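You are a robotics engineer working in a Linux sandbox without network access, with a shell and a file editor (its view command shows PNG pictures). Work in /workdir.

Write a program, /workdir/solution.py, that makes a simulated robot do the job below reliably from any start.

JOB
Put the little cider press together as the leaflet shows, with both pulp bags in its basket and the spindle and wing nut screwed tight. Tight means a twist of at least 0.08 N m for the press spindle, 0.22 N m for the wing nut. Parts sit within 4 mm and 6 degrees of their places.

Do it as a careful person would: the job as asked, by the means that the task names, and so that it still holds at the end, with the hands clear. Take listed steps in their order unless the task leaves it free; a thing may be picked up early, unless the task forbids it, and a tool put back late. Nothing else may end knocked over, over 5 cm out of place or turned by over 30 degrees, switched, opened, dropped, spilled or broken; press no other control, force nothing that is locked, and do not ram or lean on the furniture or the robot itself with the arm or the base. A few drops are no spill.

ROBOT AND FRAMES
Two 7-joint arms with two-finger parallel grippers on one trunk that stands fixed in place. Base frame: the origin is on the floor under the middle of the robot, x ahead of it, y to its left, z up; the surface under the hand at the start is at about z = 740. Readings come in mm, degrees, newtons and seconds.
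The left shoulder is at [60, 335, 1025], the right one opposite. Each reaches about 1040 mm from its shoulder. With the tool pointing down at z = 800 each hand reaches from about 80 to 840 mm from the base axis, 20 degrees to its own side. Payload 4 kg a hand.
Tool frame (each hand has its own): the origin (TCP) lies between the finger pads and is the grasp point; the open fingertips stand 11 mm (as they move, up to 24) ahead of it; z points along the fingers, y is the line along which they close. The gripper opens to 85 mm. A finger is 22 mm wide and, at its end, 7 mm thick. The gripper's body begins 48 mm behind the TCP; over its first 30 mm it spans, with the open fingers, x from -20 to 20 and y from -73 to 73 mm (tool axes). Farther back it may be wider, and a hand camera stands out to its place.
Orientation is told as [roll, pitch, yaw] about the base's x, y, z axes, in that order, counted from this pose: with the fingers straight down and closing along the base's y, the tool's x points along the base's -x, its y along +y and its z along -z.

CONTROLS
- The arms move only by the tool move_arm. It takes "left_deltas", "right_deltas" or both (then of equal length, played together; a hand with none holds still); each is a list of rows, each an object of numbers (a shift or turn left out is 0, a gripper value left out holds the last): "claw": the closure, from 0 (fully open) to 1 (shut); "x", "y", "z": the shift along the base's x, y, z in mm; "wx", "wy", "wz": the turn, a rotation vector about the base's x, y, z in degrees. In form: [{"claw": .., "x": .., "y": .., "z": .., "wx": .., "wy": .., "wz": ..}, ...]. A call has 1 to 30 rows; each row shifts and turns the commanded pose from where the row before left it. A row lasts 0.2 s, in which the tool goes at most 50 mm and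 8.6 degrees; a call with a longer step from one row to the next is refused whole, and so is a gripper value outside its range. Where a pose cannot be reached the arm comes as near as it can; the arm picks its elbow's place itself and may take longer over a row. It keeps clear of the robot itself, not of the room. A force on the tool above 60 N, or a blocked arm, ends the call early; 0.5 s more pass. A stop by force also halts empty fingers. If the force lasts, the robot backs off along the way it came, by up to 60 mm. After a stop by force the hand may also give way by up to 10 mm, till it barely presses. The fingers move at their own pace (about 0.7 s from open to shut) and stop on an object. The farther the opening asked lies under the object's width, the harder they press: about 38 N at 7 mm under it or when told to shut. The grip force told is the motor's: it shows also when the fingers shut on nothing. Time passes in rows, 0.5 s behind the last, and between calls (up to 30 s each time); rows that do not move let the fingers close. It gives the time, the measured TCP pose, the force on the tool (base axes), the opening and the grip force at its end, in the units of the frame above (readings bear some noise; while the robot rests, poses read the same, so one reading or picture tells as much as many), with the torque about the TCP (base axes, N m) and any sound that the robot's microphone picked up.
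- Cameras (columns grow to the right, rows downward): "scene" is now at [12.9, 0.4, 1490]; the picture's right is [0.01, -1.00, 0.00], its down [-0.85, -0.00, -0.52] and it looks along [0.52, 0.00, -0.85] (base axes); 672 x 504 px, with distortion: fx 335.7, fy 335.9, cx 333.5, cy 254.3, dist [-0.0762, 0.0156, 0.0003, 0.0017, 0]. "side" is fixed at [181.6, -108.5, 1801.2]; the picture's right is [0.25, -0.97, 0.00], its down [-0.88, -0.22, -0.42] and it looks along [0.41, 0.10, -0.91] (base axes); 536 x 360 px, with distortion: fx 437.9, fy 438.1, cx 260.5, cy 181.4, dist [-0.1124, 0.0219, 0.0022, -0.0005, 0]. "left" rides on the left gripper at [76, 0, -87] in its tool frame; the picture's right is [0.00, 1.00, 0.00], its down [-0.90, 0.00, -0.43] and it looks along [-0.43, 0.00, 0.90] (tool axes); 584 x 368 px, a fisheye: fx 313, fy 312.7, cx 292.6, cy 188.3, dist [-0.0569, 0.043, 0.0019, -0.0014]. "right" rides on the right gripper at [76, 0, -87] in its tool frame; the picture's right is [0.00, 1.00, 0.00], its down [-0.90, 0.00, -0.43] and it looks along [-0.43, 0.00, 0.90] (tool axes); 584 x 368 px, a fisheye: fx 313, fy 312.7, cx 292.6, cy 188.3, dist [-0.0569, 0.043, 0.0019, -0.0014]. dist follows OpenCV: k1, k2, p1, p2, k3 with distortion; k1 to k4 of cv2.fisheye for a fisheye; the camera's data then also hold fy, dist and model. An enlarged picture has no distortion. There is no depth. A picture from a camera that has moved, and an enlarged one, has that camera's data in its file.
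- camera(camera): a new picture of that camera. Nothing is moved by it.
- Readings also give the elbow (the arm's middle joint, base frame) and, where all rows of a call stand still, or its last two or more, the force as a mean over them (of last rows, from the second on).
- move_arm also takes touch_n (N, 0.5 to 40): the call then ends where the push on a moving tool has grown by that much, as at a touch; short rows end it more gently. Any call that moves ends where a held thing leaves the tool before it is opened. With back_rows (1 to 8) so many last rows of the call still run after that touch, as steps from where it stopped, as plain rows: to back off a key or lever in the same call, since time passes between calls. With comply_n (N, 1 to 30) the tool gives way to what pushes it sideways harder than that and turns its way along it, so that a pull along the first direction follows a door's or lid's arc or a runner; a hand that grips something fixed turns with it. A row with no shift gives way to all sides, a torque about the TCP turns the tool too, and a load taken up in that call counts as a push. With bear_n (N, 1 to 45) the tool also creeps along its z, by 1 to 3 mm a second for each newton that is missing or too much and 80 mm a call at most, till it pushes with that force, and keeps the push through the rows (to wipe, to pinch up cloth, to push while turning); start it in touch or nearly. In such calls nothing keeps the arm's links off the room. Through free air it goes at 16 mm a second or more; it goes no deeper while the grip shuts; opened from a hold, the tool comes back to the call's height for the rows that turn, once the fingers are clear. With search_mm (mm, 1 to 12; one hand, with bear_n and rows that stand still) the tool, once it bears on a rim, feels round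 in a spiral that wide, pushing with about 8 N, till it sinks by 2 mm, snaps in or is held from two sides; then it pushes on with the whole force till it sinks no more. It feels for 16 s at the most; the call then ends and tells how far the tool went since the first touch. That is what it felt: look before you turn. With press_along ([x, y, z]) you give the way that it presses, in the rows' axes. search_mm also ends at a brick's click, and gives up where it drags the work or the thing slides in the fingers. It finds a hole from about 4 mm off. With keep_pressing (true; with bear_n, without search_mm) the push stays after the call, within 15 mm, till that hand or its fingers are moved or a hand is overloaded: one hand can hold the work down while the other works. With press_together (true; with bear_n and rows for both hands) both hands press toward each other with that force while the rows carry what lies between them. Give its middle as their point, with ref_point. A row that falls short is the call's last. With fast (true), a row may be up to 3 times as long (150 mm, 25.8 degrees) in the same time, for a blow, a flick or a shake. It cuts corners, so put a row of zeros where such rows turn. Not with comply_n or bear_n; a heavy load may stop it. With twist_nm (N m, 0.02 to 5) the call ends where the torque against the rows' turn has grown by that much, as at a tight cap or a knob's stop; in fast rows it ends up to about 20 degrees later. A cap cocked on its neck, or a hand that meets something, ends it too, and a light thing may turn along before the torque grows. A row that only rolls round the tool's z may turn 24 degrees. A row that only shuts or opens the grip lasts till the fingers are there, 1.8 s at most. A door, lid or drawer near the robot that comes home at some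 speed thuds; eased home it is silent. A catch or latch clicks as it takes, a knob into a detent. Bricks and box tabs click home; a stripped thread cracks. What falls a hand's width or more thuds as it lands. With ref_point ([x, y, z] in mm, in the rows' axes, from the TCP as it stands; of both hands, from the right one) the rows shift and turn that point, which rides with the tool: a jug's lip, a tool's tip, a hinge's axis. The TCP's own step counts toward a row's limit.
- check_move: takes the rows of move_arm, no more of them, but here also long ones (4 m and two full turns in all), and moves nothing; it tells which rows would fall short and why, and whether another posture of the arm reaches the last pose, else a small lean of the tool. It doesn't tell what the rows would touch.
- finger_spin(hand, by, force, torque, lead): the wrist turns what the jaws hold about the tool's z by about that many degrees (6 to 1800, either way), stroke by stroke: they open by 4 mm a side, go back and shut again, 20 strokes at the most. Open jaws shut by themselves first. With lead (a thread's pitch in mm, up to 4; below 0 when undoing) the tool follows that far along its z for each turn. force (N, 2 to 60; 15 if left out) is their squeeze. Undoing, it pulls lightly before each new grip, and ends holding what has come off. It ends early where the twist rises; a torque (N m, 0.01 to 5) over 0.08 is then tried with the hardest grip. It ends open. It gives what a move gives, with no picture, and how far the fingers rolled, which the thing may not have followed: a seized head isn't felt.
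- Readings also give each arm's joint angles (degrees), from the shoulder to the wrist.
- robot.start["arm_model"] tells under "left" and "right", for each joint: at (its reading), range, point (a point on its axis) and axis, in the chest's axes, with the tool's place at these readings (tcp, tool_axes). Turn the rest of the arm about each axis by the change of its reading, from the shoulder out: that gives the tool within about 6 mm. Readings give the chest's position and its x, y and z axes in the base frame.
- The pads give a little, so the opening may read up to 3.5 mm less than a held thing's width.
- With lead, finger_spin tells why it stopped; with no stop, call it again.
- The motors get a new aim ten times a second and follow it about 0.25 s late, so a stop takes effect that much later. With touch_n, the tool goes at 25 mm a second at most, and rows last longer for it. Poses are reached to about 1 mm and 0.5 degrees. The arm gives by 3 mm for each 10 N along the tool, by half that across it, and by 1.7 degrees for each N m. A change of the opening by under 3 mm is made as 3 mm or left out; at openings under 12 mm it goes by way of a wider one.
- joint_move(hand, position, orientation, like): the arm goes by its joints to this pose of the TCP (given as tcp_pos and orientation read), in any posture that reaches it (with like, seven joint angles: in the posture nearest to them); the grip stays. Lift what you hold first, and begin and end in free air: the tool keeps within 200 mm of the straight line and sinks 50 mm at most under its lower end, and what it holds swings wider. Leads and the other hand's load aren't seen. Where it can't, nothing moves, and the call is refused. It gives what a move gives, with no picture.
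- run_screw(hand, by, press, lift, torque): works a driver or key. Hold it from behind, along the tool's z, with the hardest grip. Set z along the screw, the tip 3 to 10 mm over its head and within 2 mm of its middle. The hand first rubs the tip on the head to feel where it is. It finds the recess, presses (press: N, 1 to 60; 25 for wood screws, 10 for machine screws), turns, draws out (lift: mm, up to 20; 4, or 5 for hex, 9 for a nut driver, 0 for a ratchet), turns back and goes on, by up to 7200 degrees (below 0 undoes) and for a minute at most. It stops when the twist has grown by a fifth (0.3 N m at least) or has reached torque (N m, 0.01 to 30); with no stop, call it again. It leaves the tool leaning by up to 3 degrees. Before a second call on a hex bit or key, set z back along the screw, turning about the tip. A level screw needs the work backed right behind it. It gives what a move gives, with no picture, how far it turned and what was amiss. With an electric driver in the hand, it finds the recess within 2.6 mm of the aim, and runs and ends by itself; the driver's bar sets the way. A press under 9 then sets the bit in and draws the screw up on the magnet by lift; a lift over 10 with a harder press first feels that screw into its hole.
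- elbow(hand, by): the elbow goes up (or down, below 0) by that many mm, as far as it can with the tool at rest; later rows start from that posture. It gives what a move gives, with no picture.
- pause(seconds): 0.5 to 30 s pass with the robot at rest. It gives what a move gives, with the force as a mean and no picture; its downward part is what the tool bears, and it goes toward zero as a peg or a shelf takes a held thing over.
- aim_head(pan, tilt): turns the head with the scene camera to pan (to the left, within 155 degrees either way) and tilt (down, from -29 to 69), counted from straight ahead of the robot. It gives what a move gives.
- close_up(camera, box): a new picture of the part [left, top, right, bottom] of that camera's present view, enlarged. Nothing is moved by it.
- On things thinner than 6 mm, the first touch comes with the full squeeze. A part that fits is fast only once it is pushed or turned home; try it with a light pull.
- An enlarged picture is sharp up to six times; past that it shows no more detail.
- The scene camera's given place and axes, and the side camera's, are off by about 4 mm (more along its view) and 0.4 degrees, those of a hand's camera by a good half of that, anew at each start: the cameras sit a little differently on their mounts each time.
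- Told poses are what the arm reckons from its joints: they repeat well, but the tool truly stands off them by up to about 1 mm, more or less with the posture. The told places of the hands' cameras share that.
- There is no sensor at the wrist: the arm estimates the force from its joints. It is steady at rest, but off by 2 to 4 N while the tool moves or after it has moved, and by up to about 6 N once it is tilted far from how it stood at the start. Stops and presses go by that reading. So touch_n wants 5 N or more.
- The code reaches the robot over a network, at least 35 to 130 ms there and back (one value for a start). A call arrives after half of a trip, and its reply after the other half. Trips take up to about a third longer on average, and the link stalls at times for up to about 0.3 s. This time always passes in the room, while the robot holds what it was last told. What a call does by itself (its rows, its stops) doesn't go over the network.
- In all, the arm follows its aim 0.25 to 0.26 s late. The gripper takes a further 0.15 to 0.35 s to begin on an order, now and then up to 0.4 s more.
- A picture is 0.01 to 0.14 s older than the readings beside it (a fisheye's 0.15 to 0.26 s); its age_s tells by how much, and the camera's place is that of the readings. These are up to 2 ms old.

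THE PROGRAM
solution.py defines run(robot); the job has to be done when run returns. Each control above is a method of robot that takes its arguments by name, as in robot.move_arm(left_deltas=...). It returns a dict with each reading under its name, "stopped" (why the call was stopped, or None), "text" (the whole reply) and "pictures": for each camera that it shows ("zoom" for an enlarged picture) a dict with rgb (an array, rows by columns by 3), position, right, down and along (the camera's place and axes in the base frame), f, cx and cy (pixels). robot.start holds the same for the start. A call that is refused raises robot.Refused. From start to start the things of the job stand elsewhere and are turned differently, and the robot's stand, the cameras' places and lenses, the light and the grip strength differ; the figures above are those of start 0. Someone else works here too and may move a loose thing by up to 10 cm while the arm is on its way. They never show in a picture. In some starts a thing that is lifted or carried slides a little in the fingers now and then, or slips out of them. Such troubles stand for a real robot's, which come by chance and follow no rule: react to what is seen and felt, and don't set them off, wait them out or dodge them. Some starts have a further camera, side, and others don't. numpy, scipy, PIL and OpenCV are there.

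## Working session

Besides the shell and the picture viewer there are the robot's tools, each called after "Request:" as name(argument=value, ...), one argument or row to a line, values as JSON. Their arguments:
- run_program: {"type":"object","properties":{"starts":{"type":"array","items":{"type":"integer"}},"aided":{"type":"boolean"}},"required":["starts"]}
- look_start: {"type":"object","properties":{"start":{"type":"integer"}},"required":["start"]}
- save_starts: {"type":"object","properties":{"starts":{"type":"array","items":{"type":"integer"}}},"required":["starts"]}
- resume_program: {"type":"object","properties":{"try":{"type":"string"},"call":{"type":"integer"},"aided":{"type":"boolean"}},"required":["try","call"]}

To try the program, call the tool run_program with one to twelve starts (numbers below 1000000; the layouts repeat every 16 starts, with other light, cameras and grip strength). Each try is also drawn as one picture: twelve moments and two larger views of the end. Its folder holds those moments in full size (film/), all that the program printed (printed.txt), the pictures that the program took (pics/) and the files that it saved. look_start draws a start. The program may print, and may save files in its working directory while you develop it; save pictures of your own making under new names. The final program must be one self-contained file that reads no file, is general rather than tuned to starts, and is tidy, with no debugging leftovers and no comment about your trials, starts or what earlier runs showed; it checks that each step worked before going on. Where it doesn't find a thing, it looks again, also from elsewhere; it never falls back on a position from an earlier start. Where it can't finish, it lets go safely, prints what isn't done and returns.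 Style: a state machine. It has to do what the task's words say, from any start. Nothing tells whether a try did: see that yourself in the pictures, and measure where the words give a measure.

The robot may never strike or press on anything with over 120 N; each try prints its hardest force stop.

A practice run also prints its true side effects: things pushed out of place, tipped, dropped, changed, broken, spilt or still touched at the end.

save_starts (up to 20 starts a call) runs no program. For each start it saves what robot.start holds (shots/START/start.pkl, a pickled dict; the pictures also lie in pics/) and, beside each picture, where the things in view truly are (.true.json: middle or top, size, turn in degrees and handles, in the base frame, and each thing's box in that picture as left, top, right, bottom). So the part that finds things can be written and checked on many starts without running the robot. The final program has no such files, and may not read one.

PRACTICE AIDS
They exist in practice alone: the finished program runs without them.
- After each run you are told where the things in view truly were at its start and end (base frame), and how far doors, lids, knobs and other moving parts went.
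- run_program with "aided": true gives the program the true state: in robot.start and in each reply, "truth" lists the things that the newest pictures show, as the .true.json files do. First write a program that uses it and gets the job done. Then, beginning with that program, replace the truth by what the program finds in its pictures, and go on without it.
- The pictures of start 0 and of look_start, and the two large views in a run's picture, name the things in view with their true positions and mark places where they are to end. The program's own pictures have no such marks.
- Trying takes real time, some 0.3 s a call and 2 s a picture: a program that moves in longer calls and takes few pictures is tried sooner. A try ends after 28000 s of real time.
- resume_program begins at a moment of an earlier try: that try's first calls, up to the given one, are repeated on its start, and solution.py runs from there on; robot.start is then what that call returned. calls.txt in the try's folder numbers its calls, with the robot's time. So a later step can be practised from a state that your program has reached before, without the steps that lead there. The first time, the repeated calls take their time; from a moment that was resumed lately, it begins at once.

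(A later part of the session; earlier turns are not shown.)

```bash
cd /workdir; cmp solution.py /tmp/solution_run046.py && echo same; wc -l src/*.py; cat src/g_job.py
```

```text
same
   252 src/a_geom.py
   215 src/b_vision.py
   218 src/c_parts.py
   258 src/d_arm.py
   228 src/e_search.py
   335 src/f_bench.py
   606 src/g_job.py
  2112 total


# ---------------------------------------------------------------- the job

SPINDLE_TWIST, NUT_TWIST, LAST_NUT_TWIST, THREAD_LEAD = 0.15, 0.32, 0.42, 2.0
EASY_REACH, LONGEST_PULL, FINGER_TO_PAN_AXIS = 628.0, 46.0, 36.0
BAG_TUCK, DRAG_PUSH = 1.2, 12.0
MOST_ASKEW, MOST_ASIDE = 4.5, 3.4
MOST_TROUBLES, MOST_DETOURS, MOST_STATES = 8, 8, 500


class State(enum.Enum):
    SURVEY = "looks over the table"
    SEEK = "looks for a missing thing with the hands' cameras"
    CALIBRATE = "learns how the cameras sit"
    PULL_PAN = "draws the pan within easy reach"
    FIND_PAN = "takes a close look at the pan"
    CHOOSE = "chooses the next part and the way to take it"
    DRAG = "drags the part clear of its neighbours"
    PICK = "takes the part"
    SET_DOWN = "sets the part down within the builder's reach"
    SEAT = "puts the part into its seat"
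    SCREW_SPINDLE = "screws the spindle tight"
    SCREW_NUT = "screws the wing nut tight"
    CHECK = "looks how the part sits"
    SQUARE_BAG = "pushes the bag straight"
    RECOVER = "gets clear after trouble"
    GIVE_UP = "lets go safely"
    FINISH = "takes the hands away"
    END = "has ended"


SCREWING = {SPINDLE: State.SCREW_SPINDLE, NUT: State.SCREW_NUT}


class Job:
    """The state machine. Each state is a method that gives the next state."""

    def __init__(self, robot):
        self.link = Link(robot)
        self.arms = [Arm(self.link, name) for name in ("left", "right")]
        self.bench = Bench()
        self.builder = self.helper = self.plan = self.origin = None
        self.scene_shift = np.zeros(3)
        self.pan_is_sure = self.pan_was_sought = self.survey_is_fresh = False
        self.troubles = self.corrections = self.detours = 0
        self.brushed = []

    def run(self, state=State.SURVEY):
        for count in range(MOST_STATES):
            if state is State.END:
                return
            try:
                state = getattr(self, state.name.lower())()
            except Trouble as trouble:
                print(f"Trouble while the robot {state.value}: {trouble}.")
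                state = self.after(trouble, state)
            if count == MOST_STATES - 10 and state is not State.END:
                state = State.GIVE_UP

    def after(self, trouble, state):
        self.troubles += 1
        if self.plan:
            self.bench.upset.add(self.plan.part.kind)
        for arm in self.arms:
            if arm.load and isinstance(trouble, Lost):
                arm.load.put(self.origin.pose, self.origin.carrier)
                arm.load = None
        if state is State.FINISH:
            return State.END
        if state is State.GIVE_UP:
            return State.FINISH
        return State.RECOVER if self.troubles <= MOST_TROUBLES else State.GIVE_UP

    # ------------------------------------------------------------ moving about

    def travel(self, arm, goal, opening=None):
        """Takes the hand over all things to the goal, slowly wherever it comes near one."""
        for other in self.arms:
            if other is not arm and goal is not arm.home:
                self.park(other)
        opening = arm.opening if opening is None else opening
        legs = self.bench.route(arm, goal, opening)
        if not legs:
            raise Trouble(f"the {arm.name} hand has no free way")
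        for leg in legs:
            if leg is legs[1] and abs(opening - arm.opening) > 2:
                arm.set_opening(opening)
            steps = [(b, min(room_a, room_b) < NEAR) for (a, room_a), (b, room_b) in itertools.pairwise(leg)
                     if norm(a.p - b.p) + a.angle_to(b) > 0.2]
            for near, stretch in itertools.groupby(steps, key=lambda step: step[1]):
                stances = [stance for stance, _ in stretch]
                if not near:
                    arm.move(*stances)
                elif not arm.feel(*stances, force=10):
                    raise Trouble(f"the {arm.name} hand touched something on its way")

    def park(self, arm):
        if norm(arm.pose.p - arm.home.p) > 10:
            self.travel(arm, arm.home)

    def rise(self, arm, by, force=15.0):
        """Lifts the hand slowly."""
        top = arm.goal.p[2] + by
        for _ in range(2):
            if arm.feel(*map(arm.eased, arm.goal.steps(arm.goal.at_height(top), 20, 8)), force=force):
                return
        raise Trouble(f"the {arm.name} hand is held back")

    def let_go(self, arm, carrier=None):
        """Opens the fingers and lifts them over the part."""
        part, pose, arm.load = arm.load, arm.load.pose, None
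        part.put(pose, carrier)
        arm.set_opening(arm.grip.opening)
        self.rise(arm, part.corners[:, 2].max() - arm.pose.p[2] + 30)

    def put_down(self, arm):
        """Lowers the load till something bears it, and lets it go."""
        arm.feel(arm.eased(arm.goal.at_height(self.bench.level)), force=6)
        self.let_go(arm)

    # ------------------------------------------------------------ looking

    def overview(self):
        """A sharp picture of the whole work area from the head."""
        self.link.call("aim_head", pan=0, tilt=52)
        whole = View(self.link.call("camera", camera="scene")["pictures"]["scene"])
        pixels = whole.project([(*corner, self.bench.level + z) for corner in WORK_AREA for z in (0, 130)])
        columns, rows = (np.linspace(pixels[:, i].min(), pixels[:, i].max(), count) for i, count in ((0, 4), (1, 3)))
        view = View(mosaic([self.link.enlarge("scene", whole, np.array([xs, ys]).T + [[-5], [5]])
                            for ys in itertools.pairwise(rows) for xs in itertools.pairwise(columns)]))
        view.frame = view.frame.shifted(self.scene_shift)
        return view

    def look_from_above(self, arm, point, radius, distance, rolls=(60, 130, 200, 270), but=None):
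        """A picture of the place round a point, from the first of these rolls that the hand can get to."""
        for roll in rolls:
            stance = arm.facing(point, distance, roll)
            hand = stance.pose(arm.outline(arm.opening))
            if self.bench.room(arm, hand) > 20 and self.bench.route(arm, stance, arm.opening):
                self.travel(arm, stance)
                view = arm.look(around(point, radius), self.bench.screens(but))
                view.screens += [arm.load.body] if arm.load else []
                return view
        return None

    def sight(self, arm, part):
        """Finds out just where the part stands that the hand is over."""
        bench = self.bench
        sought = part.carrier if part.carrier in bench.of(RACK) + bench.of(HOLDER) else part
        if sought.carrier is None:
            looks = bench.looks(sought.kind)
            others = [thing for thing in bench.standing(sought) if thing.carrier is not sought]
            view = arm.look(margin_round(sought.pose(looks.corners), 30))
            yaw, rests = (bearing(sought.pose.R[:, 2]), looks.falls) if sought.toppled else (sought.pose.yaw, None)
            yaws = yaw + np.array([0, -10, 10, -20, 20][:5 if looks.period else 1])
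            found, score = Search(view, bench.level, others).find(looks, sought.pose(looks.middle), yaws, rests)
            if score < SURE:
                bench.shunned += [(sought.kind, sought.middle)] * (self.survey_is_fresh and self.troubles > 0)
                raise Trouble(f"the {sought.kind.name} is not where it was seen")
            sought.put(found.pose)
        if part.kind is SPINDLE and part.carrier:
            view = arm.look(margin_round(part.corners, 12), bench.screens(part))
            part.put(fit(view, SPINDLE.shape, part.pose, (0.7, 0.7, 0, 0.7, 0.7, 0), (4, 2, 1))[0], part.carrier)

    def look_at_load(self, arm, pushed=False):
        """Finds out how the part lies in the fingers: it may have slid down, and a push may have tilted it."""
        load = arm.load
        span = margin_round(np.vstack([arm.hold(load.kind.corners) + UP * down for down in (0, 15)]), 12)
        twin = arm.look(arm.pose(span))
        arm.move(arm.eased(arm.goal.shifted(UP * 15 + 2.5 * arm.goal.pose.R[:, 1])))
        view = arm.look(arm.pose(span), self.bench.screens())
        view.twins.append(twin)
        arm.hold = match_load(view, load.kind, arm.hold, pushed)
        load.put(view.tool * arm.hold, arm)

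    def look_at_pan(self, arm):
        """Makes sure from beside the load that the pan stands where it did."""
        bench, pan = self.bench, self.bench.pan
        top = max(thing.corners[:, 2].max() for thing in bench.on(pan) + [pan])
        span = np.vstack([around(pan.pose(UP * PAN_FLOOR), 100), around(flat(pan.pose.p) + UP * top, 75)])
        view = arm.look(span, bench.screens(pan) + [arm.load.body])
        pose, share = fit(view, bench.press(), pan.pose, (2, 2, 0, 0, 0, 1), (2.5, 1.2, 0.7))
        shift = pose.p - pan.pose.p
        if share > 0.48:
            pan.put(pose if arm.load.kind is STAVE else pan.pose.shifted(unit(shift) * max(norm(shift) - 1.2, 0)))
        elif not self.pan_was_sought:
            raise Trouble("the pan is not to be made out where it was")

    def look_at_seated(self, arm, part, place):
        """The pose of a part that the hand has just let go near a place, or None if it does not show there.

        A bag's turn shows well only from one of its ends.
        """
        bench = self.bench
        view = arm.look(margin_round(place(part.kind.corners), 15), bench.screens(part))
        pose, share = match_seated(view, part.kind, place, bench.pan.pose.p)
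        if share < 0.6 or part.kind is BAG:
            now, end_on = arm.roll(arm.goal), arm.side * (place.yaw + 90 - bearing(place.p - arm.shoulder)) % 180
            rolls = sorted((end_on, end_on + 180), key=lambda roll: abs(roll - 175)) * (part.kind is BAG)
            rolls += sorted((60, 130, 200, 270), key=lambda roll: abs(abs(roll - now) - 100))
            if view := self.look_from_above(arm, place(part.kind.middle), part.kind.radius + 20, 260, rolls, part):
                pose, share = best([(pose, min(share, 0.55)), match_seated(view, part.kind, place, bench.pan.pose.p)])
        return pose if share > 0.5 else None

    # ------------------------------------------------------------ states: getting ready

    def onward(self):
        """The state that follows once the table has been looked at."""
        if not self.bench.pan:
            return State.SEEK
        if not self.builder:
            return State.CALIBRATE
        if not self.pan_is_sure:
            return State.FIND_PAN
        if self.plan and self.plan.arm.load:
            return State.SEAT if self.plan.seat else State.SET_DOWN
        return State.CHOOSE

    def survey(self):
        for arm in self.arms:
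            self.park(arm)
        before = self.bench.pan and self.bench.pan.pose
        self.bench.survey(self.overview())
        self.pan_is_sure &= bool(before) and self.bench.pan.pose is before
        self.survey_is_fresh = True
        return self.onward()

    def seek(self):
        bench = self.bench
        kind = bench.open_seats()[0][0].kind if bench.pan else PAN
        source = {STAVE: RACK, SPINDLE: HOLDER}.get(kind, kind)
        kind = source if bench.lacks(source) else kind
        bench.upset.add(kind)
        points = [vec(x, y, bench.level) for y in (-90, -350, 170, 430) for x in (720, 450)]
        for point in points:
            arm = min(self.arms, key=lambda arm: norm(point - arm.shoulder))
            view = self.look_from_above(arm, point, 190, 400, (30, 90, 150))
            if view and bench.discover(Search(view, bench.level, bench.standing()), kind):
                return self.onward()
        bench.shunned.clear()
        raise Trouble(f"no {kind.name} is to be seen")

    def pan_sightings(self, arm, viewpoints):
        """Views of the sockets, each with the pan's pose as it shows there."""
        pan, sightings = self.bench.pan, []
        for distance, rolls in viewpoints:
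            view = self.look_from_above(arm, pan.pose(UP * PAN_TOP), 125, distance, rolls, pan)
            pose, share = match_pan(view, SOCKETS, pan.pose, (0, 8, -8)) if view else (None, 0)
            if share > 0.65:
                sightings.append((view, pose))
        if len(sightings) < 0.6 * len(viewpoints):
            raise Trouble("the pan is not where it was seen")
        return sightings

    def touch_pan_floor(self, arm, middle, yaw):
        """Lowers the shut fingers onto the floor between the sockets. Gives the floor's height."""
        stance = arm.stance_for(Stance(flat(middle) + UP * (self.bench.level + PAN_FLOOR + 24), yaw).pose)
        self.travel(arm, arm.eased(stance.shifted(UP * 35)), 0)
        arm.feel(arm.eased(stance.shifted(UP * 6)))
        if arm.feel(arm.eased(stance.shifted(-UP * 12)), force=6, pace=1.5) or arm.pose.p[2] > stance.p[2] + 10:
            raise Trouble("the pan's floor is not where it seemed")
        return arm.pose(vec(0, 0, 24))[2]

    def calibrate(self):
        bench, seen = self.bench, self.bench.pan.pose
        source = (bench.of(RACK) + [bench.pan])[0]
        builder, helper = sorted(self.arms, key=lambda arm: norm(source.pose.p - arm.shoulder))
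        sightings = self.pan_sightings(builder, [(260, (40, 70)), (180, (110, 130)), (250, (180, 200)),
                                                 (180, (250, 230)), (230, (320, 290))])
        middle = np.mean([pose.p for _, pose in sightings], 0)
        bench.level = self.touch_pan_floor(builder, middle, bearing(middle - builder.shoulder) + 175) - PAN_FLOOR
        self.rise(builder, 30)
        guess = Pose.at(*middle[:2], bench.level, sightings[0][1].yaw)
        sightings = [(view, pose * Pose.at(yaw=45 * round(wrap(guess.yaw - pose.yaw) / 45)))
                     for view, pose in sightings]
        builder.mount, pose = adjust_mount(sightings, guess, (20, 20, 0, 0, 0, 10))
        pose = face_spout([view for view, _ in sightings], pose)
        shift = flat(pose.p - seen.p)
        if norm(shift) > 25:
            raise Trouble("the pan has been moved")
        self.scene_shift = self.scene_shift + shift
        bench.overview.frame, bench.area = bench.overview.frame.shifted(shift), bench.area + shift[:2]
        for thing in bench.on(None):
            thing.put(thing.pose.shifted(pose.p - seen.p))
        bench.pan.put(pose)
        sightings = self.pan_sightings(helper, [(270, (30, 60)), (200, (100, 70)), (240, (190, 150))])
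        helper.mount, _ = adjust_mount(sightings, pose, (0.5, 0.5, 0.3, 0, 0, 0.2))
        self.builder, self.helper, self.pan_is_sure = builder, helper, True
        return State.PULL_PAN

    def pull_pan(self):
        bench, arm, pan = self.bench, self.builder, self.bench.pan
        span = flat(arm.shoulder - pan.pose.p)
        distance = min(norm(span) - EASY_REACH, LONGEST_PULL)
        if distance < 4:
            return State.CHOOSE
        ways = [heading(bearing(span) + angle) for angle in (0, 15, -15, 30, -30)]
        way = max(ways, key=lambda way: min(bench.room(arm, pan.pose.shifted(way * distance)(PAN.skin), pan), 15))
        self.touch_pan_floor(arm, pan.pose.p, bearing(way))
        self.rise(arm, 4)
        start, target = arm.goal, pan.pose.shifted(way * distance)
        for _ in range(4):
            short = (target.p - arm.pose(vec(0, 0, 20))) @ way + FINGER_TO_PAN_AXIS
            if short > 1.5:
                arm.feel(arm.goal.shifted(way * short), force=40, pace=2)
        pulled = max((arm.pose(vec(0, 0, 20)) - pan.pose.p) @ way - FINGER_TO_PAN_AXIS, 0)
        pan.put(pan.pose.shifted(way * pulled))
        arm.feel(arm.eased(start.shifted(way * (pulled + 15))), force=40)
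        self.rise(arm, 35)
        return State.FIND_PAN

    def find_pan(self):
        pan = self.bench.pan
        arms = sorted((self.builder, self.helper), key=lambda arm: bool(arm.load))
        for arm, rolls in itertools.product(arms, ((130, 60), (270, 200))):
            view = self.look_from_above(arm, pan.pose(UP * PAN_TOP), 125, 330 + 130 * bool(arm.load), rolls, pan)
            pose, share = match_pan(view, self.bench.press(), pan.pose) if view else (None, 0)
            if share > 0.52:
                shift, twist = norm(pose.p - pan.pose.p), abs(wrap(pose.yaw - pan.pose.yaw))
                if shift > 4 or share > 0.8 and (shift > 2 or twist > 1.5):
                    pan.put(pose)
                self.pan_is_sure = self.pan_was_sought = True
                return self.onward()
        raise Trouble("the pan is not where it was seen")

    # ------------------------------------------------------------ states: fetching a part

    def choose(self):
        bench, builder = self.bench, self.builder
        if not bench.open_seats():
            return State.FINISH
        seat = max(bench.open_seats()[0], key=lambda seat: norm(bench.pan.pose(seat.pose.p) - builder.shoulder))
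        parts = bench.spare(seat.kind)
        if not parts:
            return State.SEEK if self.survey_is_fresh else State.SURVEY
        self.plan = fetching_plan(bench, self.arms, builder, parts, seat)
        if not self.plan and self.detours < MOST_DETOURS:
            self.detours += 1
            plans = (dragging_plan(bench, self.arms, builder, part, seat) for part in parts)
            self.plan = next(filter(None, plans), None) or clearing_plan(bench, builder, self.helper)
        if not self.plan:
            raise Trouble(f"no hand can take the {seat.kind.name}")
        return State.PICK if self.plan.grip else State.DRAG

    def drag(self):
        plan = self.plan
        arm, shift = plan.arm, plan.goal.p - plan.part.pose.p
        self.travel(arm, plan.over(45), 0)
        self.sight(arm, plan.part)
        arm.feel(plan.over(0), plan.pick, force=6)
        arm.bear(DRAG_PUSH, press_along=[0, 0, -1])
        arm.play(arm.rows([arm.goal.shifted(shift)], 6), bear_n=DRAG_PUSH, press_along=[0, 0, -1])
        self.rise(arm, 45)
        return State.SURVEY

    def pick(self):
        plan = self.plan
        arm, part, grip, before = plan.arm, plan.part, plan.grip, plan.pick
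        self.travel(arm, plan.over(45), grip.opening)
        self.sight(arm, part)
        if norm(plan.pick.p - before.p) > 12 or plan.pick.angle_to(before) > 10:
            return State.CHOOSE
        self.survey_is_fresh = self.pan_was_sought = False
        arm.settle(plan.over(30), 0.8)
        if grip.gap < 3 and arm.feel(plan.over(14)):
            arm.settle(plan.over(14), 0.3)
        if not arm.feel(plan.over(0), plan.pick) and norm(arm.pose.p - plan.pick.p) > 2.5:
            raise Trouble(f"the fingers met something beside the {part.kind.name}")
        arm.set_opening(0)
        if abs(arm.opening - grip.width) > 4:
            arm.set_opening(grip.opening)
            self.bench.things.remove(part)
            raise Trouble(f"the fingers did not get the {part.kind.name}")
        self.origin = Thing(part.kind, part.pose, part.carrier)
        arm.load, arm.grip, arm.hold = part, grip, arm.pose.inverse() * grip.centred(part.pose, arm.pose)
        part.put(arm.pose * arm.hold, arm)
        if plan.seat and part.kind in SCREWING and self.origin.carrier is self.bench.pan:
            return SCREWING[part.kind]
        self.rise(arm, part.kind.lift, force=30)
        return State.SEAT if plan.seat else State.SET_DOWN

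    def lay(self, arm, pose):
        """Takes the load to a pose and lowers it till it touches. Gives whether it found the table there."""
        def holding(rise):
            return arm.eased(arm.stance_for(pose.shifted(UP * rise) * arm.load.local.inverse()))

        self.travel(arm, holding(arm.load.kind.lift + 5))
        self.look_at_load(arm, pushed=bool(arm.grip.pitch))
        arm.feel(holding(4), force=7)
        return not arm.feel(holding(-9), force=5, pace=2) and arm.load.pose.p[2] < pose.p[2] + 4.5

    def set_down(self):
        arm, part, goal = self.plan.arm, self.plan.part, self.plan.goal
        if not self.lay(arm, goal):
            self.bench.shunned.append((None, goal(part.kind.middle)))
            self.rise(arm, 20)
            self.lay(arm, self.origin.pose)
            self.let_go(arm)
            raise Trouble(f"there is no bare table where the {part.kind.name} was to go")
        self.let_go(arm)
        part.put(goal)
        return State.CHOOSE

    # ------------------------------------------------------------ states: putting it together

    def over_seat(self, rise, aside=(0, 0, 0)):
        """The stance that holds the load so far above its seat."""
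        arm, pose = self.plan.arm, self.bench.pan.pose * self.plan.goal.shifted(UP * rise + aside)
        return arm.eased(arm.stance_for(pose * arm.load.local.inverse()))

    def offset(self):
        """From the seat to the part."""
        return self.plan.part.pose.p - self.bench.pan.pose(self.plan.goal.p)

    def aim(self, pushed):
        """Brings the load right over its seat."""
        arm, seat = self.plan.arm, self.plan.seat
        self.look_at_load(arm, pushed)
        self.look_at_pan(arm)
        if not arm.feel(self.over_seat(seat.hover, seat.aside), self.over_seat(seat.hover)):
            raise Trouble(f"the {seat.kind.name} met something over its seat")
        arm.settle(self.over_seat(seat.hover), 0.3)

    def lower(self, force):
        """Lowers the load into its seat, feeling round if it stays on a rim. Gives whether it got there."""
        arm, seat = self.plan.arm, self.plan.seat
        highest = seat.release + (9 if seat.kind is STAVE else 4.5)
        if seat.kind is SPINDLE:
            beside = 12 * unit(flat(arm.shoulder - arm.pose.p))
            arm.feel(self.over_seat(seat.release + 8, beside), force=6)
            arm.feel(self.over_seat(seat.release - 8, beside), force=6, pace=1.5)
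            highest = self.offset()[2] - 1.2
            self.rise(arm, 5)
            arm.settle(self.over_seat(highest + 5), 0.3)
        stances = [self.over_seat(rise) for rise in np.linspace(self.offset()[2], seat.release + 3, 4)[1:]]
        if arm.feel(*stances, force=6):
            arm.feel(self.over_seat(seat.release - 7 * (seat.kind is not BAG)), force=6, pace=1.5)
        if self.offset()[2] > highest:
            arm.bear(force, search_mm=3)
        return self.offset()[2] <= highest

    def seat(self):
        arm, seat = self.plan.arm, self.plan.seat
        self.travel(arm, self.over_seat(seat.hover + 10, seat.aside))
        for force in (10, 16, 25):
            self.aim(pushed=force > 10)
            if self.lower(force):
                break
            self.rise(arm, seat.hover + 5 - self.offset()[2], force=30)
        else:
            raise Trouble(f"the {seat.kind.name} does not go into its seat")
        if seat.kind in SCREWING:
            return SCREWING[seat.kind]
        if seat.kind is STAVE:
            arm.bear(force)
        if seat.kind is BAG:
            # Near the spindle, the bag's foot clears the sockets as it slides down.
            arm.settle(self.over_seat(seat.release, -BAG_TUCK * unit(seat.aside)), 0.3)
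        self.let_go(arm, self.bench.pan)
        return State.CHECK

    def screw_spindle(self):
        arm, spindle = self.plan.arm, self.plan.part
        spindle.put(self.bench.pan.pose * self.plan.goal, self.bench.pan)
        arm.load, stops = None, []
        for _ in range(8):
            reply = self.link.call("finger_spin", hand=arm.name, by=720, force=20, torque=SPINDLE_TWIST,
                                   lead=THREAD_LEAD)
            arm.goal = arm.stance
            stops.append(reply["stopped"] or "")
            if tight := "twist" in stops[-1] or sum("too hard" in stop for stop in stops) > 2:
                break
        self.rise(arm, 45)
        if not tight:
            raise Trouble("the spindle does not get tight")
        return State.CHECK

    def turn_nut(self, arm):
        """One stroke, as far as the wrist rolls, and slow near the washer. Gives whether the nut is tight.

        The twist is read with some noise, so a stop counts only if a slower try meets that twist too.
        """
        roll = arm.roll(arm.stance)
        angle = min(roll - 60 if arm.side > 0 else 286 - roll, 232)
        pace = 8.0 if self.offset()[2] > 3 else 3.0
        if arm.play([{"wz": -pace}] * max(int(angle / pace), 1), bear_n=7, twist_nm=NUT_TWIST) or self.offset()[2] > 8:
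            return False
        if arm.play([{"wz": -1.5}] * 30, twist_nm=LAST_NUT_TWIST):
            return arm.reading("wrist_torque")[2] > NUT_TWIST
        return "torque" in self.link.readings["stopped"]

    def take_nut_again(self, arm):
        """Rolls the wrist back by half a turn if it can, and grips the hub between the wings."""
        nut, pan = self.plan.part, self.bench.pan
        back = Stance(arm.goal.p, arm.goal.yaw + 180)
        if 35 < arm.roll(back) < 310:
            arm.move(back)
            nut.put(nut.pose * Pose.at(yaw=180), pan)
        pose = self.look_at_seated(arm, nut, nut.pose)
        if not pose:
            raise Trouble("the wing nut is not to be seen on the spindle")
        nut.put(Pose.at(*pose.p, pose.yaw), pan)
        stance = arm.stance_for(nut.pose * self.plan.grip.tool)
        over = stance.at_height(arm.goal.p[2])
        arm.move(arm.eased(over))
        arm.settle(arm.eased(over))
        if not arm.feel(stance):
            raise Trouble("the fingers met the wing nut")
        arm.set_opening(0)
        nut.put(nut.pose, arm)
        arm.load = nut

    def screw_nut(self):
        arm, nut = self.plan.arm, self.plan.part
        for _ in range(40):
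            if not arm.load:
                self.take_nut_again(arm)
            tight = self.turn_nut(arm)
            self.let_go(arm, self.bench.pan)
            if tight:
                self.plan.goal = nut.local
                return State.CHECK
        raise Trouble("the wing nut does not get tight")

    def check(self):
        bench, plan = self.bench, self.plan
        arm, part, seat = plan.arm, plan.part, plan.seat
        place = bench.pan.pose * plan.goal
        part.put(place, bench.pan)
        arm.move(arm.eased(arm.goal.shifted(UP * 35)))
        pose = self.look_at_seated(arm, part, place)
        if not pose and not part.seat:
            bench.things.remove(part)
            raise Trouble(f"the {part.kind.name} is not in its seat")
        if pose and part.kind in (BAG, BOARD, BLOCK):
            error = place.inverse() * pose
            part.put(Pose.at(*pose.p[:2], place.p[2], pose.yaw), bench.pan)
            if (abs(error.yaw) > MOST_ASKEW or norm(flat(error.p)) > MOST_ASIDE) and self.corrections < 3:
                self.corrections += 1
                return State.SQUARE_BAG if part.kind is BAG else State.CHOOSE
        part.seat = seat
        if self.brushed:
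            other = self.brushed.pop()
            self.plan = replace(plan, part=other, seat=other.seat, goal=other.seat.pose)
            return State.CHECK
        self.troubles = self.corrections = self.detours = 0
        return State.CHOOSE if any(seat.kind is step[0].kind for step in bench.open_seats()) else State.SURVEY

    def square_bag(self):
        """One fingertip of the open hand pushes back the end of the bag's flat side that stands out.

        The finger may brush the other bag, which is therefore looked at again.
        """
        arm, bag, opening = self.plan.arm, self.plan.part, 76
        bag.seat = self.plan.seat
        place = self.bench.pan.pose * self.plan.goal
        error = place.inverse() * bag.pose
        end = np.sign(error.yaw + error.p[1])
        start = error((BAG_FLAT, 35 * end, 0))[0] - 2.5

        def pad_at(x, height):
            grips = both_ways((x + opening / 2, 31 * end, height), 90, opening)
            stances = [arm.stance_for(place * grip.tool) for grip in grips]
            return arm.eased(min(stances, key=lambda stance: strain(arm, stance)))

        self.travel(arm, pad_at(start, BAG_HEIGHT + 75), opening)
        arm.feel(pad_at(start, BAG_HEIGHT + 10))
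        arm.settle(pad_at(start, BAG_HEIGHT + 10))
        arm.feel(pad_at(start, BAG_HEIGHT - 11), force=6, pace=3)
        arm.feel(arm.goal.shifted(place.R[:, 0] * (BAG_FLAT + 2 + self.corrections - start)), force=8, pace=1.5)
        arm.feel(arm.goal.shifted(-5 * place.R[:, 0]), force=8, pace=1.5)
        self.rise(arm, 50)
        self.brushed = [other for other in self.bench.of(BAG) if other.seat and other is not bag]
        return State.CHECK

    # ------------------------------------------------------------ states: trouble and the end

    def recover(self):
        self.pan_is_sure, self.brushed = False, []
        for arm in self.arms:
            arm.goal = arm.stance
            if norm(arm.pose.p - arm.home.p) > 10:
                risen = arm.feel(arm.eased(arm.goal.shifted(UP * 30)), force=25)
                if arm.load and not risen:
                    self.put_down(arm)
        return State.SURVEY

    def give_up(self):
        for arm in self.arms:
            if arm.load:
                with contextlib.suppress(Trouble):
                    self.lay(arm, self.origin.pose)
                self.put_down(arm)
        return State.FINISH

    def finish(self):
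        missing = [seat.kind.name for step in self.bench.open_seats() for seat in step]
        print("Not done: " + ", ".join(missing) + "." if missing else "The press is put together.")
        for arm in self.arms:
            self.park(arm)
        return State.END


def run(robot):
    Job(robot).run()
```

```bash
cd /workdir; cat src/c_parts.py src/d_arm.py
```

```text
# ---------------------------------------------------------------- the parts, each in a frame at its foot

TOOL_DOWN = np.diag([-1.0, 1.0, -1.0])
SOCKET_RADIUS = 55.3
SOCKET_BEARINGS = [22.5 + 45 * k for k in range(8)]
PAN_FLOOR, PAN_TOP, HOOP_TOP, SPINDLE_TOP = 36.0, 54.0, 157.0, 204.5
SPINDLE_LENGTH = 182.0
BAG_FLAT, BAG_HEIGHT = -17.5, 104.0
ALL_ROUND = tuple(range(0, 360, 30))


def fingertip(opening):
    """How far the fingertips stand ahead of the TCP."""
    return float(np.interp(opening, [12, 25, 42, 64, 85], [24, 23.6, 22, 17.7, 11]))


@dataclass(frozen=True)
class Grip:
    """Where the fingertips meet a part, the hand's yaw and pitch there, and the part's width between the pads."""
    tip: tuple
    yaw: float
    width: float
    gap: float = 8.0
    pitch: float = 0.0

    @property
    def opening(self):
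        return self.width + 2 * self.gap

    @property
    def tool(self):
        """The tool in the part's frame."""
        axes = turn([0, self.pitch, 0]) @ turn_z(self.yaw) @ TOOL_DOWN
        return Pose(self.tip - axes[:, 2] * fingertip(self.width), axes)

    def centred(self, pose, tool):
        """A part's pose once the pads have turned and slid it into their middle."""
        tip, closing = pose(self.tip), tool.R[:, 1]
        twist = wrap(bearing(closing) - bearing(pose.R @ heading(self.yaw + 90)), 180)
        return pose.turned_about(tip, UP * twist).shifted(closing * ((tool.p - tip) @ closing))


def both_ways(tip, yaw, width, gap=8.0):
    return [Grip(tip, yaw + half_turn, width, gap) for half_turn in (0, 180)]


def slanted(height, depths, width, gap):
    """Grips on a part that lies on its back or front; the fingertips reach so deep past its middle."""
    return [Grip((side * (11 * heading(pitch)[0] - depth), 0, height), 90 + 90 * side, width, gap, side * pitch)
            for side, depth in zip((1, -1), depths) for pitch in (40, 50, 60)]


def lying(height, rolls):
    """Poses in which a part lies along x, rolled about its length; at a roll of 180 its front is up."""
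    return [Pose(UP * height, turn([roll, 0, 0]) @ turn([0, 90, 0])) for roll in rolls]


class Kind:
    """A sort of thing.

    shape is its outline and bulk the room it takes; paint tells how much a colour is like its own; it looks the
    same after a turn by period (0: it is round); grips serve to put it into the press, spare grips only to move it.
    It stands at rest, or lies in one of the falls once it has toppled.
    """

    def __init__(self, name, shape, paint, period, bulk=None, grips=(), spare_grips=(), lift=15.0, rest=Pose(),
                 falls=()):
        self.name, self.shape, self.paint, self.period = name, shape, paint, period
        self.grips, self.spare_grips, self.lift = list(grips), list(spare_grips), lift
        self.rest, self.falls = rest, list(falls)
        self.bulk = bulk or [prism for prism in shape if prism.solid]
        self.corners = np.vstack([prism.corners for prism in self.bulk])
        self.middle = (self.corners.min(0) + self.corners.max(0)) / 2
        self.radius = float(np.linalg.norm(self.corners - self.middle, axis=1).max())
        self.skin = skin(self.bulk, 7)

    @property
    def turns(self):
        return tuple(range(0, 360, self.period)) if self.period else ALL_ROUND


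def red_paint(light, warm, red):
    return ramp(red - 0.5 * warm, 0.12, 0.28)


def wood_paint(light, warm, red):
    return ramp(warm, 0.2, 0.4) * ramp(red - 0.5 * warm, 0.08, 0.02)


def pale_paint(light, warm, red):
    return ramp(warm, 0.08, 0.2) * ramp(warm, 0.85, 0.65) * ramp(red - 0.5 * warm, 0.02, -0.03)


def walnut_paint(light, warm, red):
    return ramp(warm, 0.1, 0.22) * ramp(red - 0.5 * warm, -0.05, -0.01) * ramp(red - 0.5 * warm, 0.25, 0.15)


def brass_paint(light, warm, red):
    return ramp(warm, 0.35, 0.7) * ramp(red - 0.5 * warm, -0.02, -0.1)


def iron_paint(light, warm, red):
    return ramp(light, -0.35, -0.65) * ramp(warm, 0.3, 0.15)


SOCKETS = [Prism(turned(wall, angle), PAN_FLOOR, PAN_TOP, 2.5, foot=False, contrast=(1, 0, 0.5))
           for angle in SOCKET_BEARINGS for wall in (
    rectangle(60.7, 64.0, -20.2, 20.2), rectangle(46.6, 49.9, -17.2, 17.2),
    rectangle(49.9, 60.7, 17.6, 20.2), rectangle(49.9, 60.7, -20.2, -17.6))]
RIM = [Prism(circle(94, 96), 28, 52, 4, solid=False, contrast=(0, 0, 1.3))]
SPOUT = Prism(rectangle(-17, 17, -118, -93), 30, 46, contrast=(0, 0, 1.3))
RACK_SLOTS = [Pose.at(x, y, 6) for x in (27.5, -27.5) for y in (-75, -25, 25, 75)]
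IN_HOLDER = Pose.at(z=4)

PAN = Kind("pan", RIM + [SPOUT], red_paint, 360, bulk=[Prism(circle(94, 24), 24, PAN_TOP), SPOUT])
LEAFLET = Kind("leaflet", [Prism([[0, 0], [170, 0], [158, 278]], -215, 215, 6)], None, 360,
               rest=Pose(R=turn([90, 0, 0])))
RACK = Kind("rack", [Prism(rectangle(-50, 50, -105, 105), 0, 26, 4)], wood_paint, 180)
HOLDER = Kind("spindle holder", [Prism(rectangle(-22, 22, -22, 22), 0, 40)], wood_paint, 90)
STAVE = Kind("stave", [Prism(rectangle(-5, 5, -17, 17), 0, 115.5, 1, most=12),
                       Prism(rectangle(-3.4, 3.4, -15.4, 15.4), 115.5, 118, 0.7, foot=False, creases=True, most=10)],
             wood_paint, 180, bulk=[Prism(rectangle(-5, 5, -17, 17), 0, 118)], grips=both_ways((0, 0, 88), 90, 10, 7),
             spare_grips=slanted(70, [3.5], 34, 8), lift=28, falls=lying(5, [180]))
HOOP = Kind("hoop", [Prism(circle(67.5, 72), 0, 18.5, 4, solid=False, creases=True),
                     Prism(circle(53.5, 72), 15, 18.5, 4, hole=True, creases=True)],
            iron_paint, 0,
            bulk=[Prism(turned(np.vstack([arc(67.5, -10, 10, 3), arc(53.5, 10, -10, 2)]), angle), 0, 18.5)
                  for angle in range(0, 360, 20)],
            grips=[grip for angle in ALL_ROUND
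                   for grip in both_ways((*(60.5 * heading(angle))[:2], 7.5), angle + 90, 13.5)])
SPINDLE = Kind("spindle", [Prism(circle(7, 24), 13.5, SPINDLE_LENGTH - 2, 2),
                           Prism(circle(5, 24), 3, SPINDLE_LENGTH, 2)],
               None, 0, grips=[Grip((0, 0, SPINDLE_LENGTH - 32), angle, 14, 10) for angle in ALL_ROUND], lift=42)
HALF_MOON = np.vstack([arc(43.6, -69.6, 69.6, 13) - [26.5, 0], [[-17, 34.5], [-17, -34.5]]])
BAG_TOP = [Prism(HALF_MOON, 100.5, 101.7, 2, contrast=(1, 0, 0))]
BAG = Kind("pulp bag", [Prism(HALF_MOON, 4, 101.7)], pale_paint, 360,
           bulk=[Prism(np.vstack([arc(44.5, -70, 70, 9) - [26.8, 0], [[-17.7, 35], [-17.7, -35]]]), 0, BAG_HEIGHT)],
           grips=both_ways((-9, 0, 80), 0, 82, 1.6), falls=lying(17.8, [180, 10, -10]),
           spare_grips=both_ways((0, 0, 78), 90, 35, 12) + slanted(60, [16.2, 2], 82, 1.6))
BOARD = Kind("board", [Prism(arc(47.6, -88.8, 88.8, 25), 0, 12), Prism(rectangle(15.5, 45.5, -6, 6), 12, 27, 2)],
             pale_paint, 360, grips=both_ways((31, 0, 14), 0, 12),
             spare_grips=both_ways((31, 0, 16), 0, 12, 6) + both_ways((30.5, 0, 16), 90, 30, 6))
BLOCK = Kind("block", [Prism(rectangle(-28, 28, -11, 11), 0, 24, 2)], walnut_paint, 180,
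             grips=both_ways((0, 0, 9), 90, 56, 7), spare_grips=both_ways((0, 0, 6), 0, 22, 10))
WASHER = Kind("washer", [Prism(circle(28.5), 0, 8, 2.5, solid=False, creases=True),
                         Prism(circle(9.3, 24), 7, 8, 2, hole=True, creases=True)],
              None, 0, bulk=[Prism(circle(28.5, 16), 0, 8)],
              grips=[Grip((0, 0, 1.8), angle, 57) for angle in ALL_ROUND])
NUT = Kind("wing nut", [Prism(circle(16, 36), 0, 24, 2), Prism(circle(7.2, 24), 12, 24, 2, hole=True)] + [
    Prism(turned(rectangle(inner, outer, -4.2, 4.2), angle), low, high, 2) for angle in (0, 180)
    for inner, outer, low, high in ((15, 27, 4, 27), (27, 39, 8, 32), (39, 50, 14, 34.5))],
    brass_paint, 180, grips=both_ways((0, 0, 6), 0, 32, 9))


def stocked_rack(slots):
    """The rack as it looks with staves in these slots."""
    staves = [Prism(rectangle(-5, 5, -17, 17) + slot.p[:2], 26, 123) for slot in slots]
    return Kind("rack", RACK.shape + staves, wood_paint, 180 if len(slots) == len(RACK_SLOTS) else 360)


@dataclass(eq=False)
class Seat:
    """A part's place in the pan's frame.

    The part waits at hover above it, which it nears from the side if aside is given, and is let go at release.
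    """
    kind: Kind
    pose: Pose
    hover: float
    release: float = 0.0
    aside: tuple = (0, 0, 0)


def leaflet_steps():
    """The seats in the leaflet's order; those of one step may be filled in any order."""
    return [
        [Seat(STAVE, Pose.at(yaw=angle) * Pose.at(SOCKET_RADIUS, 0, PAN_FLOOR), 22) for angle in SOCKET_BEARINGS],
        [Seat(HOOP, Pose.at(z=HOOP_TOP - 18.5), 22, release=8)],
        [Seat(SPINDLE, Pose.at(z=SPINDLE_TOP - SPINDLE_LENGTH), 36, release=11)],
        [Seat(BAG, Pose.at(27 * s, 0, PAN_FLOOR, 90 - 90 * s), 126, release=42.5, aside=(16 * s, 0, 0))
         for s in (1, -1)],
        [Seat(BOARD, Pose.at(0.6 * s, 0, 140, 90 - 90 * s), 22, aside=(16 * s, 0, 0)) for s in (1, -1)],
        [Seat(BLOCK, Pose.at(0, 21.5 * s, 152), 20, aside=(0, 16 * s, 0)) for s in (1, -1)],
        [Seat(WASHER, Pose.at(z=176), 33)],
        [Seat(NUT, Pose.at(z=184), 25, release=17)]]


class Thing:
    """A thing at its place. With a carrier (the rack, the holder, the pan or a hand) it moves as that does."""

    def __init__(self, kind, pose, carrier=None):
        self.kind, self.seat = kind, None
        self.put(pose, carrier)

    def put(self, pose, carrier=None):
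        self.carrier, self.local = carrier, carrier.pose.inverse() * pose if carrier else pose

    @property
    def pose(self):
        return self.carrier.pose * self.local if self.carrier else self.local

    @property
    def middle(self):
        return self.pose(self.kind.middle)

    @property
    def corners(self):
        return self.pose(self.kind.corners)

    @property
    def toppled(self):
        return self.pose.tilt > 60 and bool(self.kind.falls)

    @property
    def body(self):
        return self.kind.bulk, self.pose

# ---------------------------------------------------------------- the arms

CAMERA = Pose((75.6, 0, -86.5), np.array([[0, 1, 0], [-0.9027, 0, -0.4302], [-0.4302, 0, 0.9027]]).T)
WRIST_TO_TCP = 309.5
UPPER_ARM, FOREARM = 420.8, 314.4
LONGEST_REACH = 724.0


class Trouble(Exception):
    """A step did not go as planned."""


class Lost(Trouble):
    """The held part has left the fingers."""


def finger_prisms(opening):
    """Fingers and palm in the tool's frame."""
    inner, tip = opening / 2, fingertip(opening)
    pieces = [(11, inner, inner + 8, tip - 20, tip), (11, inner, inner + 11, tip - 38, tip - 20),
              (15, inner + 1, inner + 25, tip - 52, tip - 35), (19, 0.5 * inner + 6, 50 + 0.5 * inner, -80, tip - 52)]
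    return [Prism(rectangle(-x, x, *sorted((s * y0, s * y1))), z0, z1, 10) for s in (1, -1)
            for x, y0, y1, z0, z1 in pieces] + [Prism(rectangle(-20, 20, -35, 35), -80, -48, 10)]


@functools.cache
def hand_skin(opening):
    """Points all over fingers, palm, camera and wrist, in the tool's frame."""
    body = [Prism(rectangle(-62, 105, -24, 24), -115, -74), Prism(circle(45, 12), -300, -80),
            Prism(rectangle(0, 86, -47, 47), -166, -134)]
    return np.vstack([skin(finger_prisms(opening), 8), skin(body, 13)])


class Stance:
    """A place of the tool: its TCP, its yaw counted through whole turns, and its lean as a level rotation vector."""

    def __init__(self, p, yaw, lean=(0, 0, 0)):
        self.p, self.yaw, self.lean = np.array(p, float), float(yaw), np.array(lean, float)

    @staticmethod
    def of(pose, near_yaw):
        lean = swing(-UP, pose.R[:, 2])
        yaw = bearing(turn(-lean) @ -pose.R[:, 0])
        return Stance(pose.p, near_yaw + wrap(yaw - near_yaw), lean)

    @property
    def pose(self):
        return Pose(self.p, turn(self.lean) @ turn_z(self.yaw) @ TOOL_DOWN)

    def shifted(self, by):
        return Stance(self.p + by, self.yaw, self.lean)

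    def at_height(self, z):
        return self.shifted(UP * (z - self.p[2]))

    def angle_to(self, other):
        return float(np.hypot(other.yaw - self.yaw, norm(other.lean - self.lean)))

    def toward(self, other, share):
        return Stance(self.p + (other.p - self.p) * share, self.yaw + (other.yaw - self.yaw) * share,
                      self.lean + (other.lean - self.lean) * share)

    def steps(self, other, length, angle):
        count = max(1, int(np.ceil(max(norm(other.p - self.p) / length, self.angle_to(other) / angle))))
        return [self.toward(other, (i + 1) / count) for i in range(count)]


def row_between(a, b):
    step = np.r_[b.p - a.p, turn_vector(b.pose.R @ a.pose.R.T)]
    return dict(zip(("x", "y", "z", "wx", "wy", "wz"), map(float, step)))


class Link:
    """The robot with its latest readings."""

    def __init__(self, robot):
        self.robot, self.readings = robot, dict(robot.start)

    def call(self, name, **arguments):
        try:
            reply = getattr(self.robot, name)(**arguments)
        except self.robot.Refused as refusal:
            raise Trouble(f"{name} was refused: {refusal}") from refusal
        self.readings.update(reply)
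        return reply

    def enlarge(self, camera, whole, pixels):
        """An enlarged picture that holds these pixels of the camera's whole present view."""
        low, high = pixels.min(0).clip(0, whole.size - 30), pixels.max(0).clip(30, whole.size)
        box = np.r_[np.floor(low), np.ceil(np.maximum(high, low + 30))]
        return self.call("close_up", camera=camera, box=[int(b) for b in box])["pictures"]["zoom"]


class Arm:
    def __init__(self, link, name):
        self.link, self.name, self.side = link, name, 1 if name == "left" else -1
        self.shoulder = vec(60, 335 * self.side, 1025)
        self.lens = link.robot.start["pictures"][name]
        self.mount = np.zeros(6)
        self.bias = np.zeros(3)
        self.load = self.grip = self.hold = None
        self.home = Stance((320, 450 * self.side, 1060), 60 * self.side)
        self.goal = self.stance

    def reading(self, name):
        return np.array(self.link.readings[f"{self.name}_{name}"], float)

    @property
    def opening(self):
        return float(self.reading("opening"))

    @property
    def pose(self):
        """The tool's measured pose, as the latest picture's camera data would tell it."""
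        axes = Rotation.from_euler("xyz", self.reading("orientation"), degrees=True).as_matrix()
        return Pose(self.reading("tcp_pos") + self.bias, axes @ TOOL_DOWN)

    @property
    def stance(self):
        pose = self.pose
        forearm = bearing(self.wrist(pose) - self.reading("elbow"))
        return Stance.of(pose, forearm + self.side * (180 - self.reading("joint angles")[6]))

    @staticmethod
    def wrist(pose):
        return pose.p - WRIST_TO_TCP * pose.R[:, 2]

    def roll(self, stance):
        """How far the hand is rolled from the stop of its last joint."""
        return self.side * (stance.yaw - bearing(self.wrist(stance.pose) - self.shoulder))

    def stance_for(self, pose):
        return Stance.of(pose, bearing(self.wrist(pose) - self.shoulder) + 175 * self.side)

    def stretch(self, stance):
        return norm(self.wrist(stance.pose) - self.shoulder)

    def spans(self, spot, spare=0.0):
        """Whether a spot on the table is near enough for the upright hand."""
        return norm(flat(spot - self.shoulder)) < 695 - spare

    def cramped(self, stance):
        """Whether the wrist would come too near the shoulder or bend too far."""
        pose = stance.pose
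        span = self.wrist(pose) - self.shoulder
        length = min(norm(span), LONGEST_REACH)
        if length < 260 + 2 * norm(stance.lean):
            return True
        bend = np.degrees(np.arccos((length ** 2 + FOREARM ** 2 - UPPER_ARM ** 2) / (2 * length * FOREARM)))
        forearm = turn(unit(np.cross(UP, span)) * bend) @ span
        return angle_between(forearm, pose.R[:, 2]) > 112

    def reaches(self, stance, spare=0.0):
        """Whether the arm gets there, with so many mm of stretch and degrees of roll to spare."""
        return (self.stretch(stance) < LONGEST_REACH - spare and 8 + spare < self.roll(stance) < 338 - spare
                and not self.cramped(stance))

    def eased(self, stance, spare=1.0):
        """The stance, brought within reach.

        A cramped hand leans less; a far one leans toward the shoulder, about the fingertips or the load's foot.
        """
        for _ in range(12):
            if norm(stance.lean) < 20 or not self.cramped(stance):
                break
            stance = Stance(stance.p, stance.yaw, 0.93 * stance.lean)
        pivot = stance.pose(self.load.local.p if self.load else vec(0, 0, 22))
        for _ in range(4):
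            excess = self.stretch(stance) - (LONGEST_REACH - spare)
            if excess < 0.2:
                break
            axis = unit(np.cross(UP, self.shoulder - pivot))
            angle = np.degrees(excess / norm(self.wrist(stance.pose) - pivot))
            stance = Stance.of(stance.pose.turned_about(pivot, axis * angle), stance.yaw)
        roll = self.roll(stance)
        return Stance(stance.p, stance.yaw + self.side * (np.clip(roll, 9, 337) - roll), stance.lean)

    def outline(self, opening):
        """Points all over the hand and its load, in the tool's frame."""
        points = hand_skin(round(opening))
        return np.vstack([points, self.load.local(self.load.kind.skin)]) if self.load else points

    def play(self, rows, **options):
        """Sends rows. Gives whether they all ran."""
        for first in range(0, len(rows), 30):
            reply = self.link.call("move_arm", **{f"{self.name}_deltas": rows[first:first + 30]}, **options)
            if reply["stopped"] or options.get("bear_n"):
                self.goal = self.stance
            self.check_load()
            if reply["stopped"]:
                return False
        return True

    def check_load(self):
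        if self.load and self.opening < self.grip.width - 4.5:
            raise Lost(f"the {self.load.kind.name} has left the fingers")

    def rows(self, path, pace):
        rows, here = [], self.goal
        for stance in path:
            for step in here.steps(stance, pace, 8.0):
                rows.append(row_between(here, step))
                here = step
        self.goal = here
        return rows

    def move(self, *path):
        """Goes through free air along the stances."""
        measured = self.stance
        if norm(measured.p - self.goal.p) > 1.5 or measured.angle_to(self.goal) > 0.7:
            self.goal = measured
        if not self.play(self.rows(path, 40) + [{"x": 0.0}]):
            raise Trouble(f"the {self.name} arm was stopped: {self.link.readings['stopped']}")
        if norm(self.pose.p - self.goal.p) > 15 or self.stance.angle_to(self.goal) > 5:
            self.goal = self.stance
            raise Trouble(f"the {self.name} arm fell short")

    def settle(self, stance, within=0.4):
        """Goes to a nearby stance and takes out what the play in the joints leaves."""
        for _ in range(4):
            measured = self.stance
            off = norm(measured.p - stance.p)
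            if off < within and measured.angle_to(stance) < 0.35:
                break
            self.goal = measured
            self.play(self.rows([measured.toward(stance, 1 if off > 1.5 else 0.65)], 15) + [{"x": 0.0}])
        self.goal = stance

    def feel(self, *path, force=8.0, pace=4.5):
        """Goes slowly along the stances. Gives whether it got there without a touch."""
        return self.play(self.rows(path, pace), touch_n=force)

    def bear(self, force, rows=3, **options):
        self.play([{"x": 0.0}] * rows, bear_n=force, **options)

    @staticmethod
    def closure(opening):
        return float(np.interp(opening, [0, 12.4, 25.2, 42.4, 64.3, 85.2], [1, 0.85, 0.7, 0.5, 0.25, 0]))

    def set_opening(self, opening):
        self.play([{"claw": self.closure(opening)}])

    def look(self, points, screens=()):
        """An enlarged picture of the points from the hand's camera."""
        frame = self.pose * CAMERA
        whole = View(dict(self.lens, position=frame.p, right=frame.R[:, 0], down=frame.R[:, 1], along=frame.R[:, 2]))
        view = View(self.link.enlarge(self.name, whole, whole.project(points)), self.mount, screens)
        view.tool = view.told * CAMERA.inverse()
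        view.screens.append((finger_prisms(self.opening), view.tool))
        shift = view.tool.p - self.pose.p
        self.bias, self.goal = self.bias + shift, self.goal.shifted(shift)
        return view

    def facing(self, point, distance, roll):
        """The stance in which the camera looks at a point."""
        stance = Stance((0, 0, 0), bearing(point - self.shoulder) + self.side * roll)
        return self.eased(stance.shifted(point - (stance.pose * CAMERA)(vec(0, 0, distance))))
```

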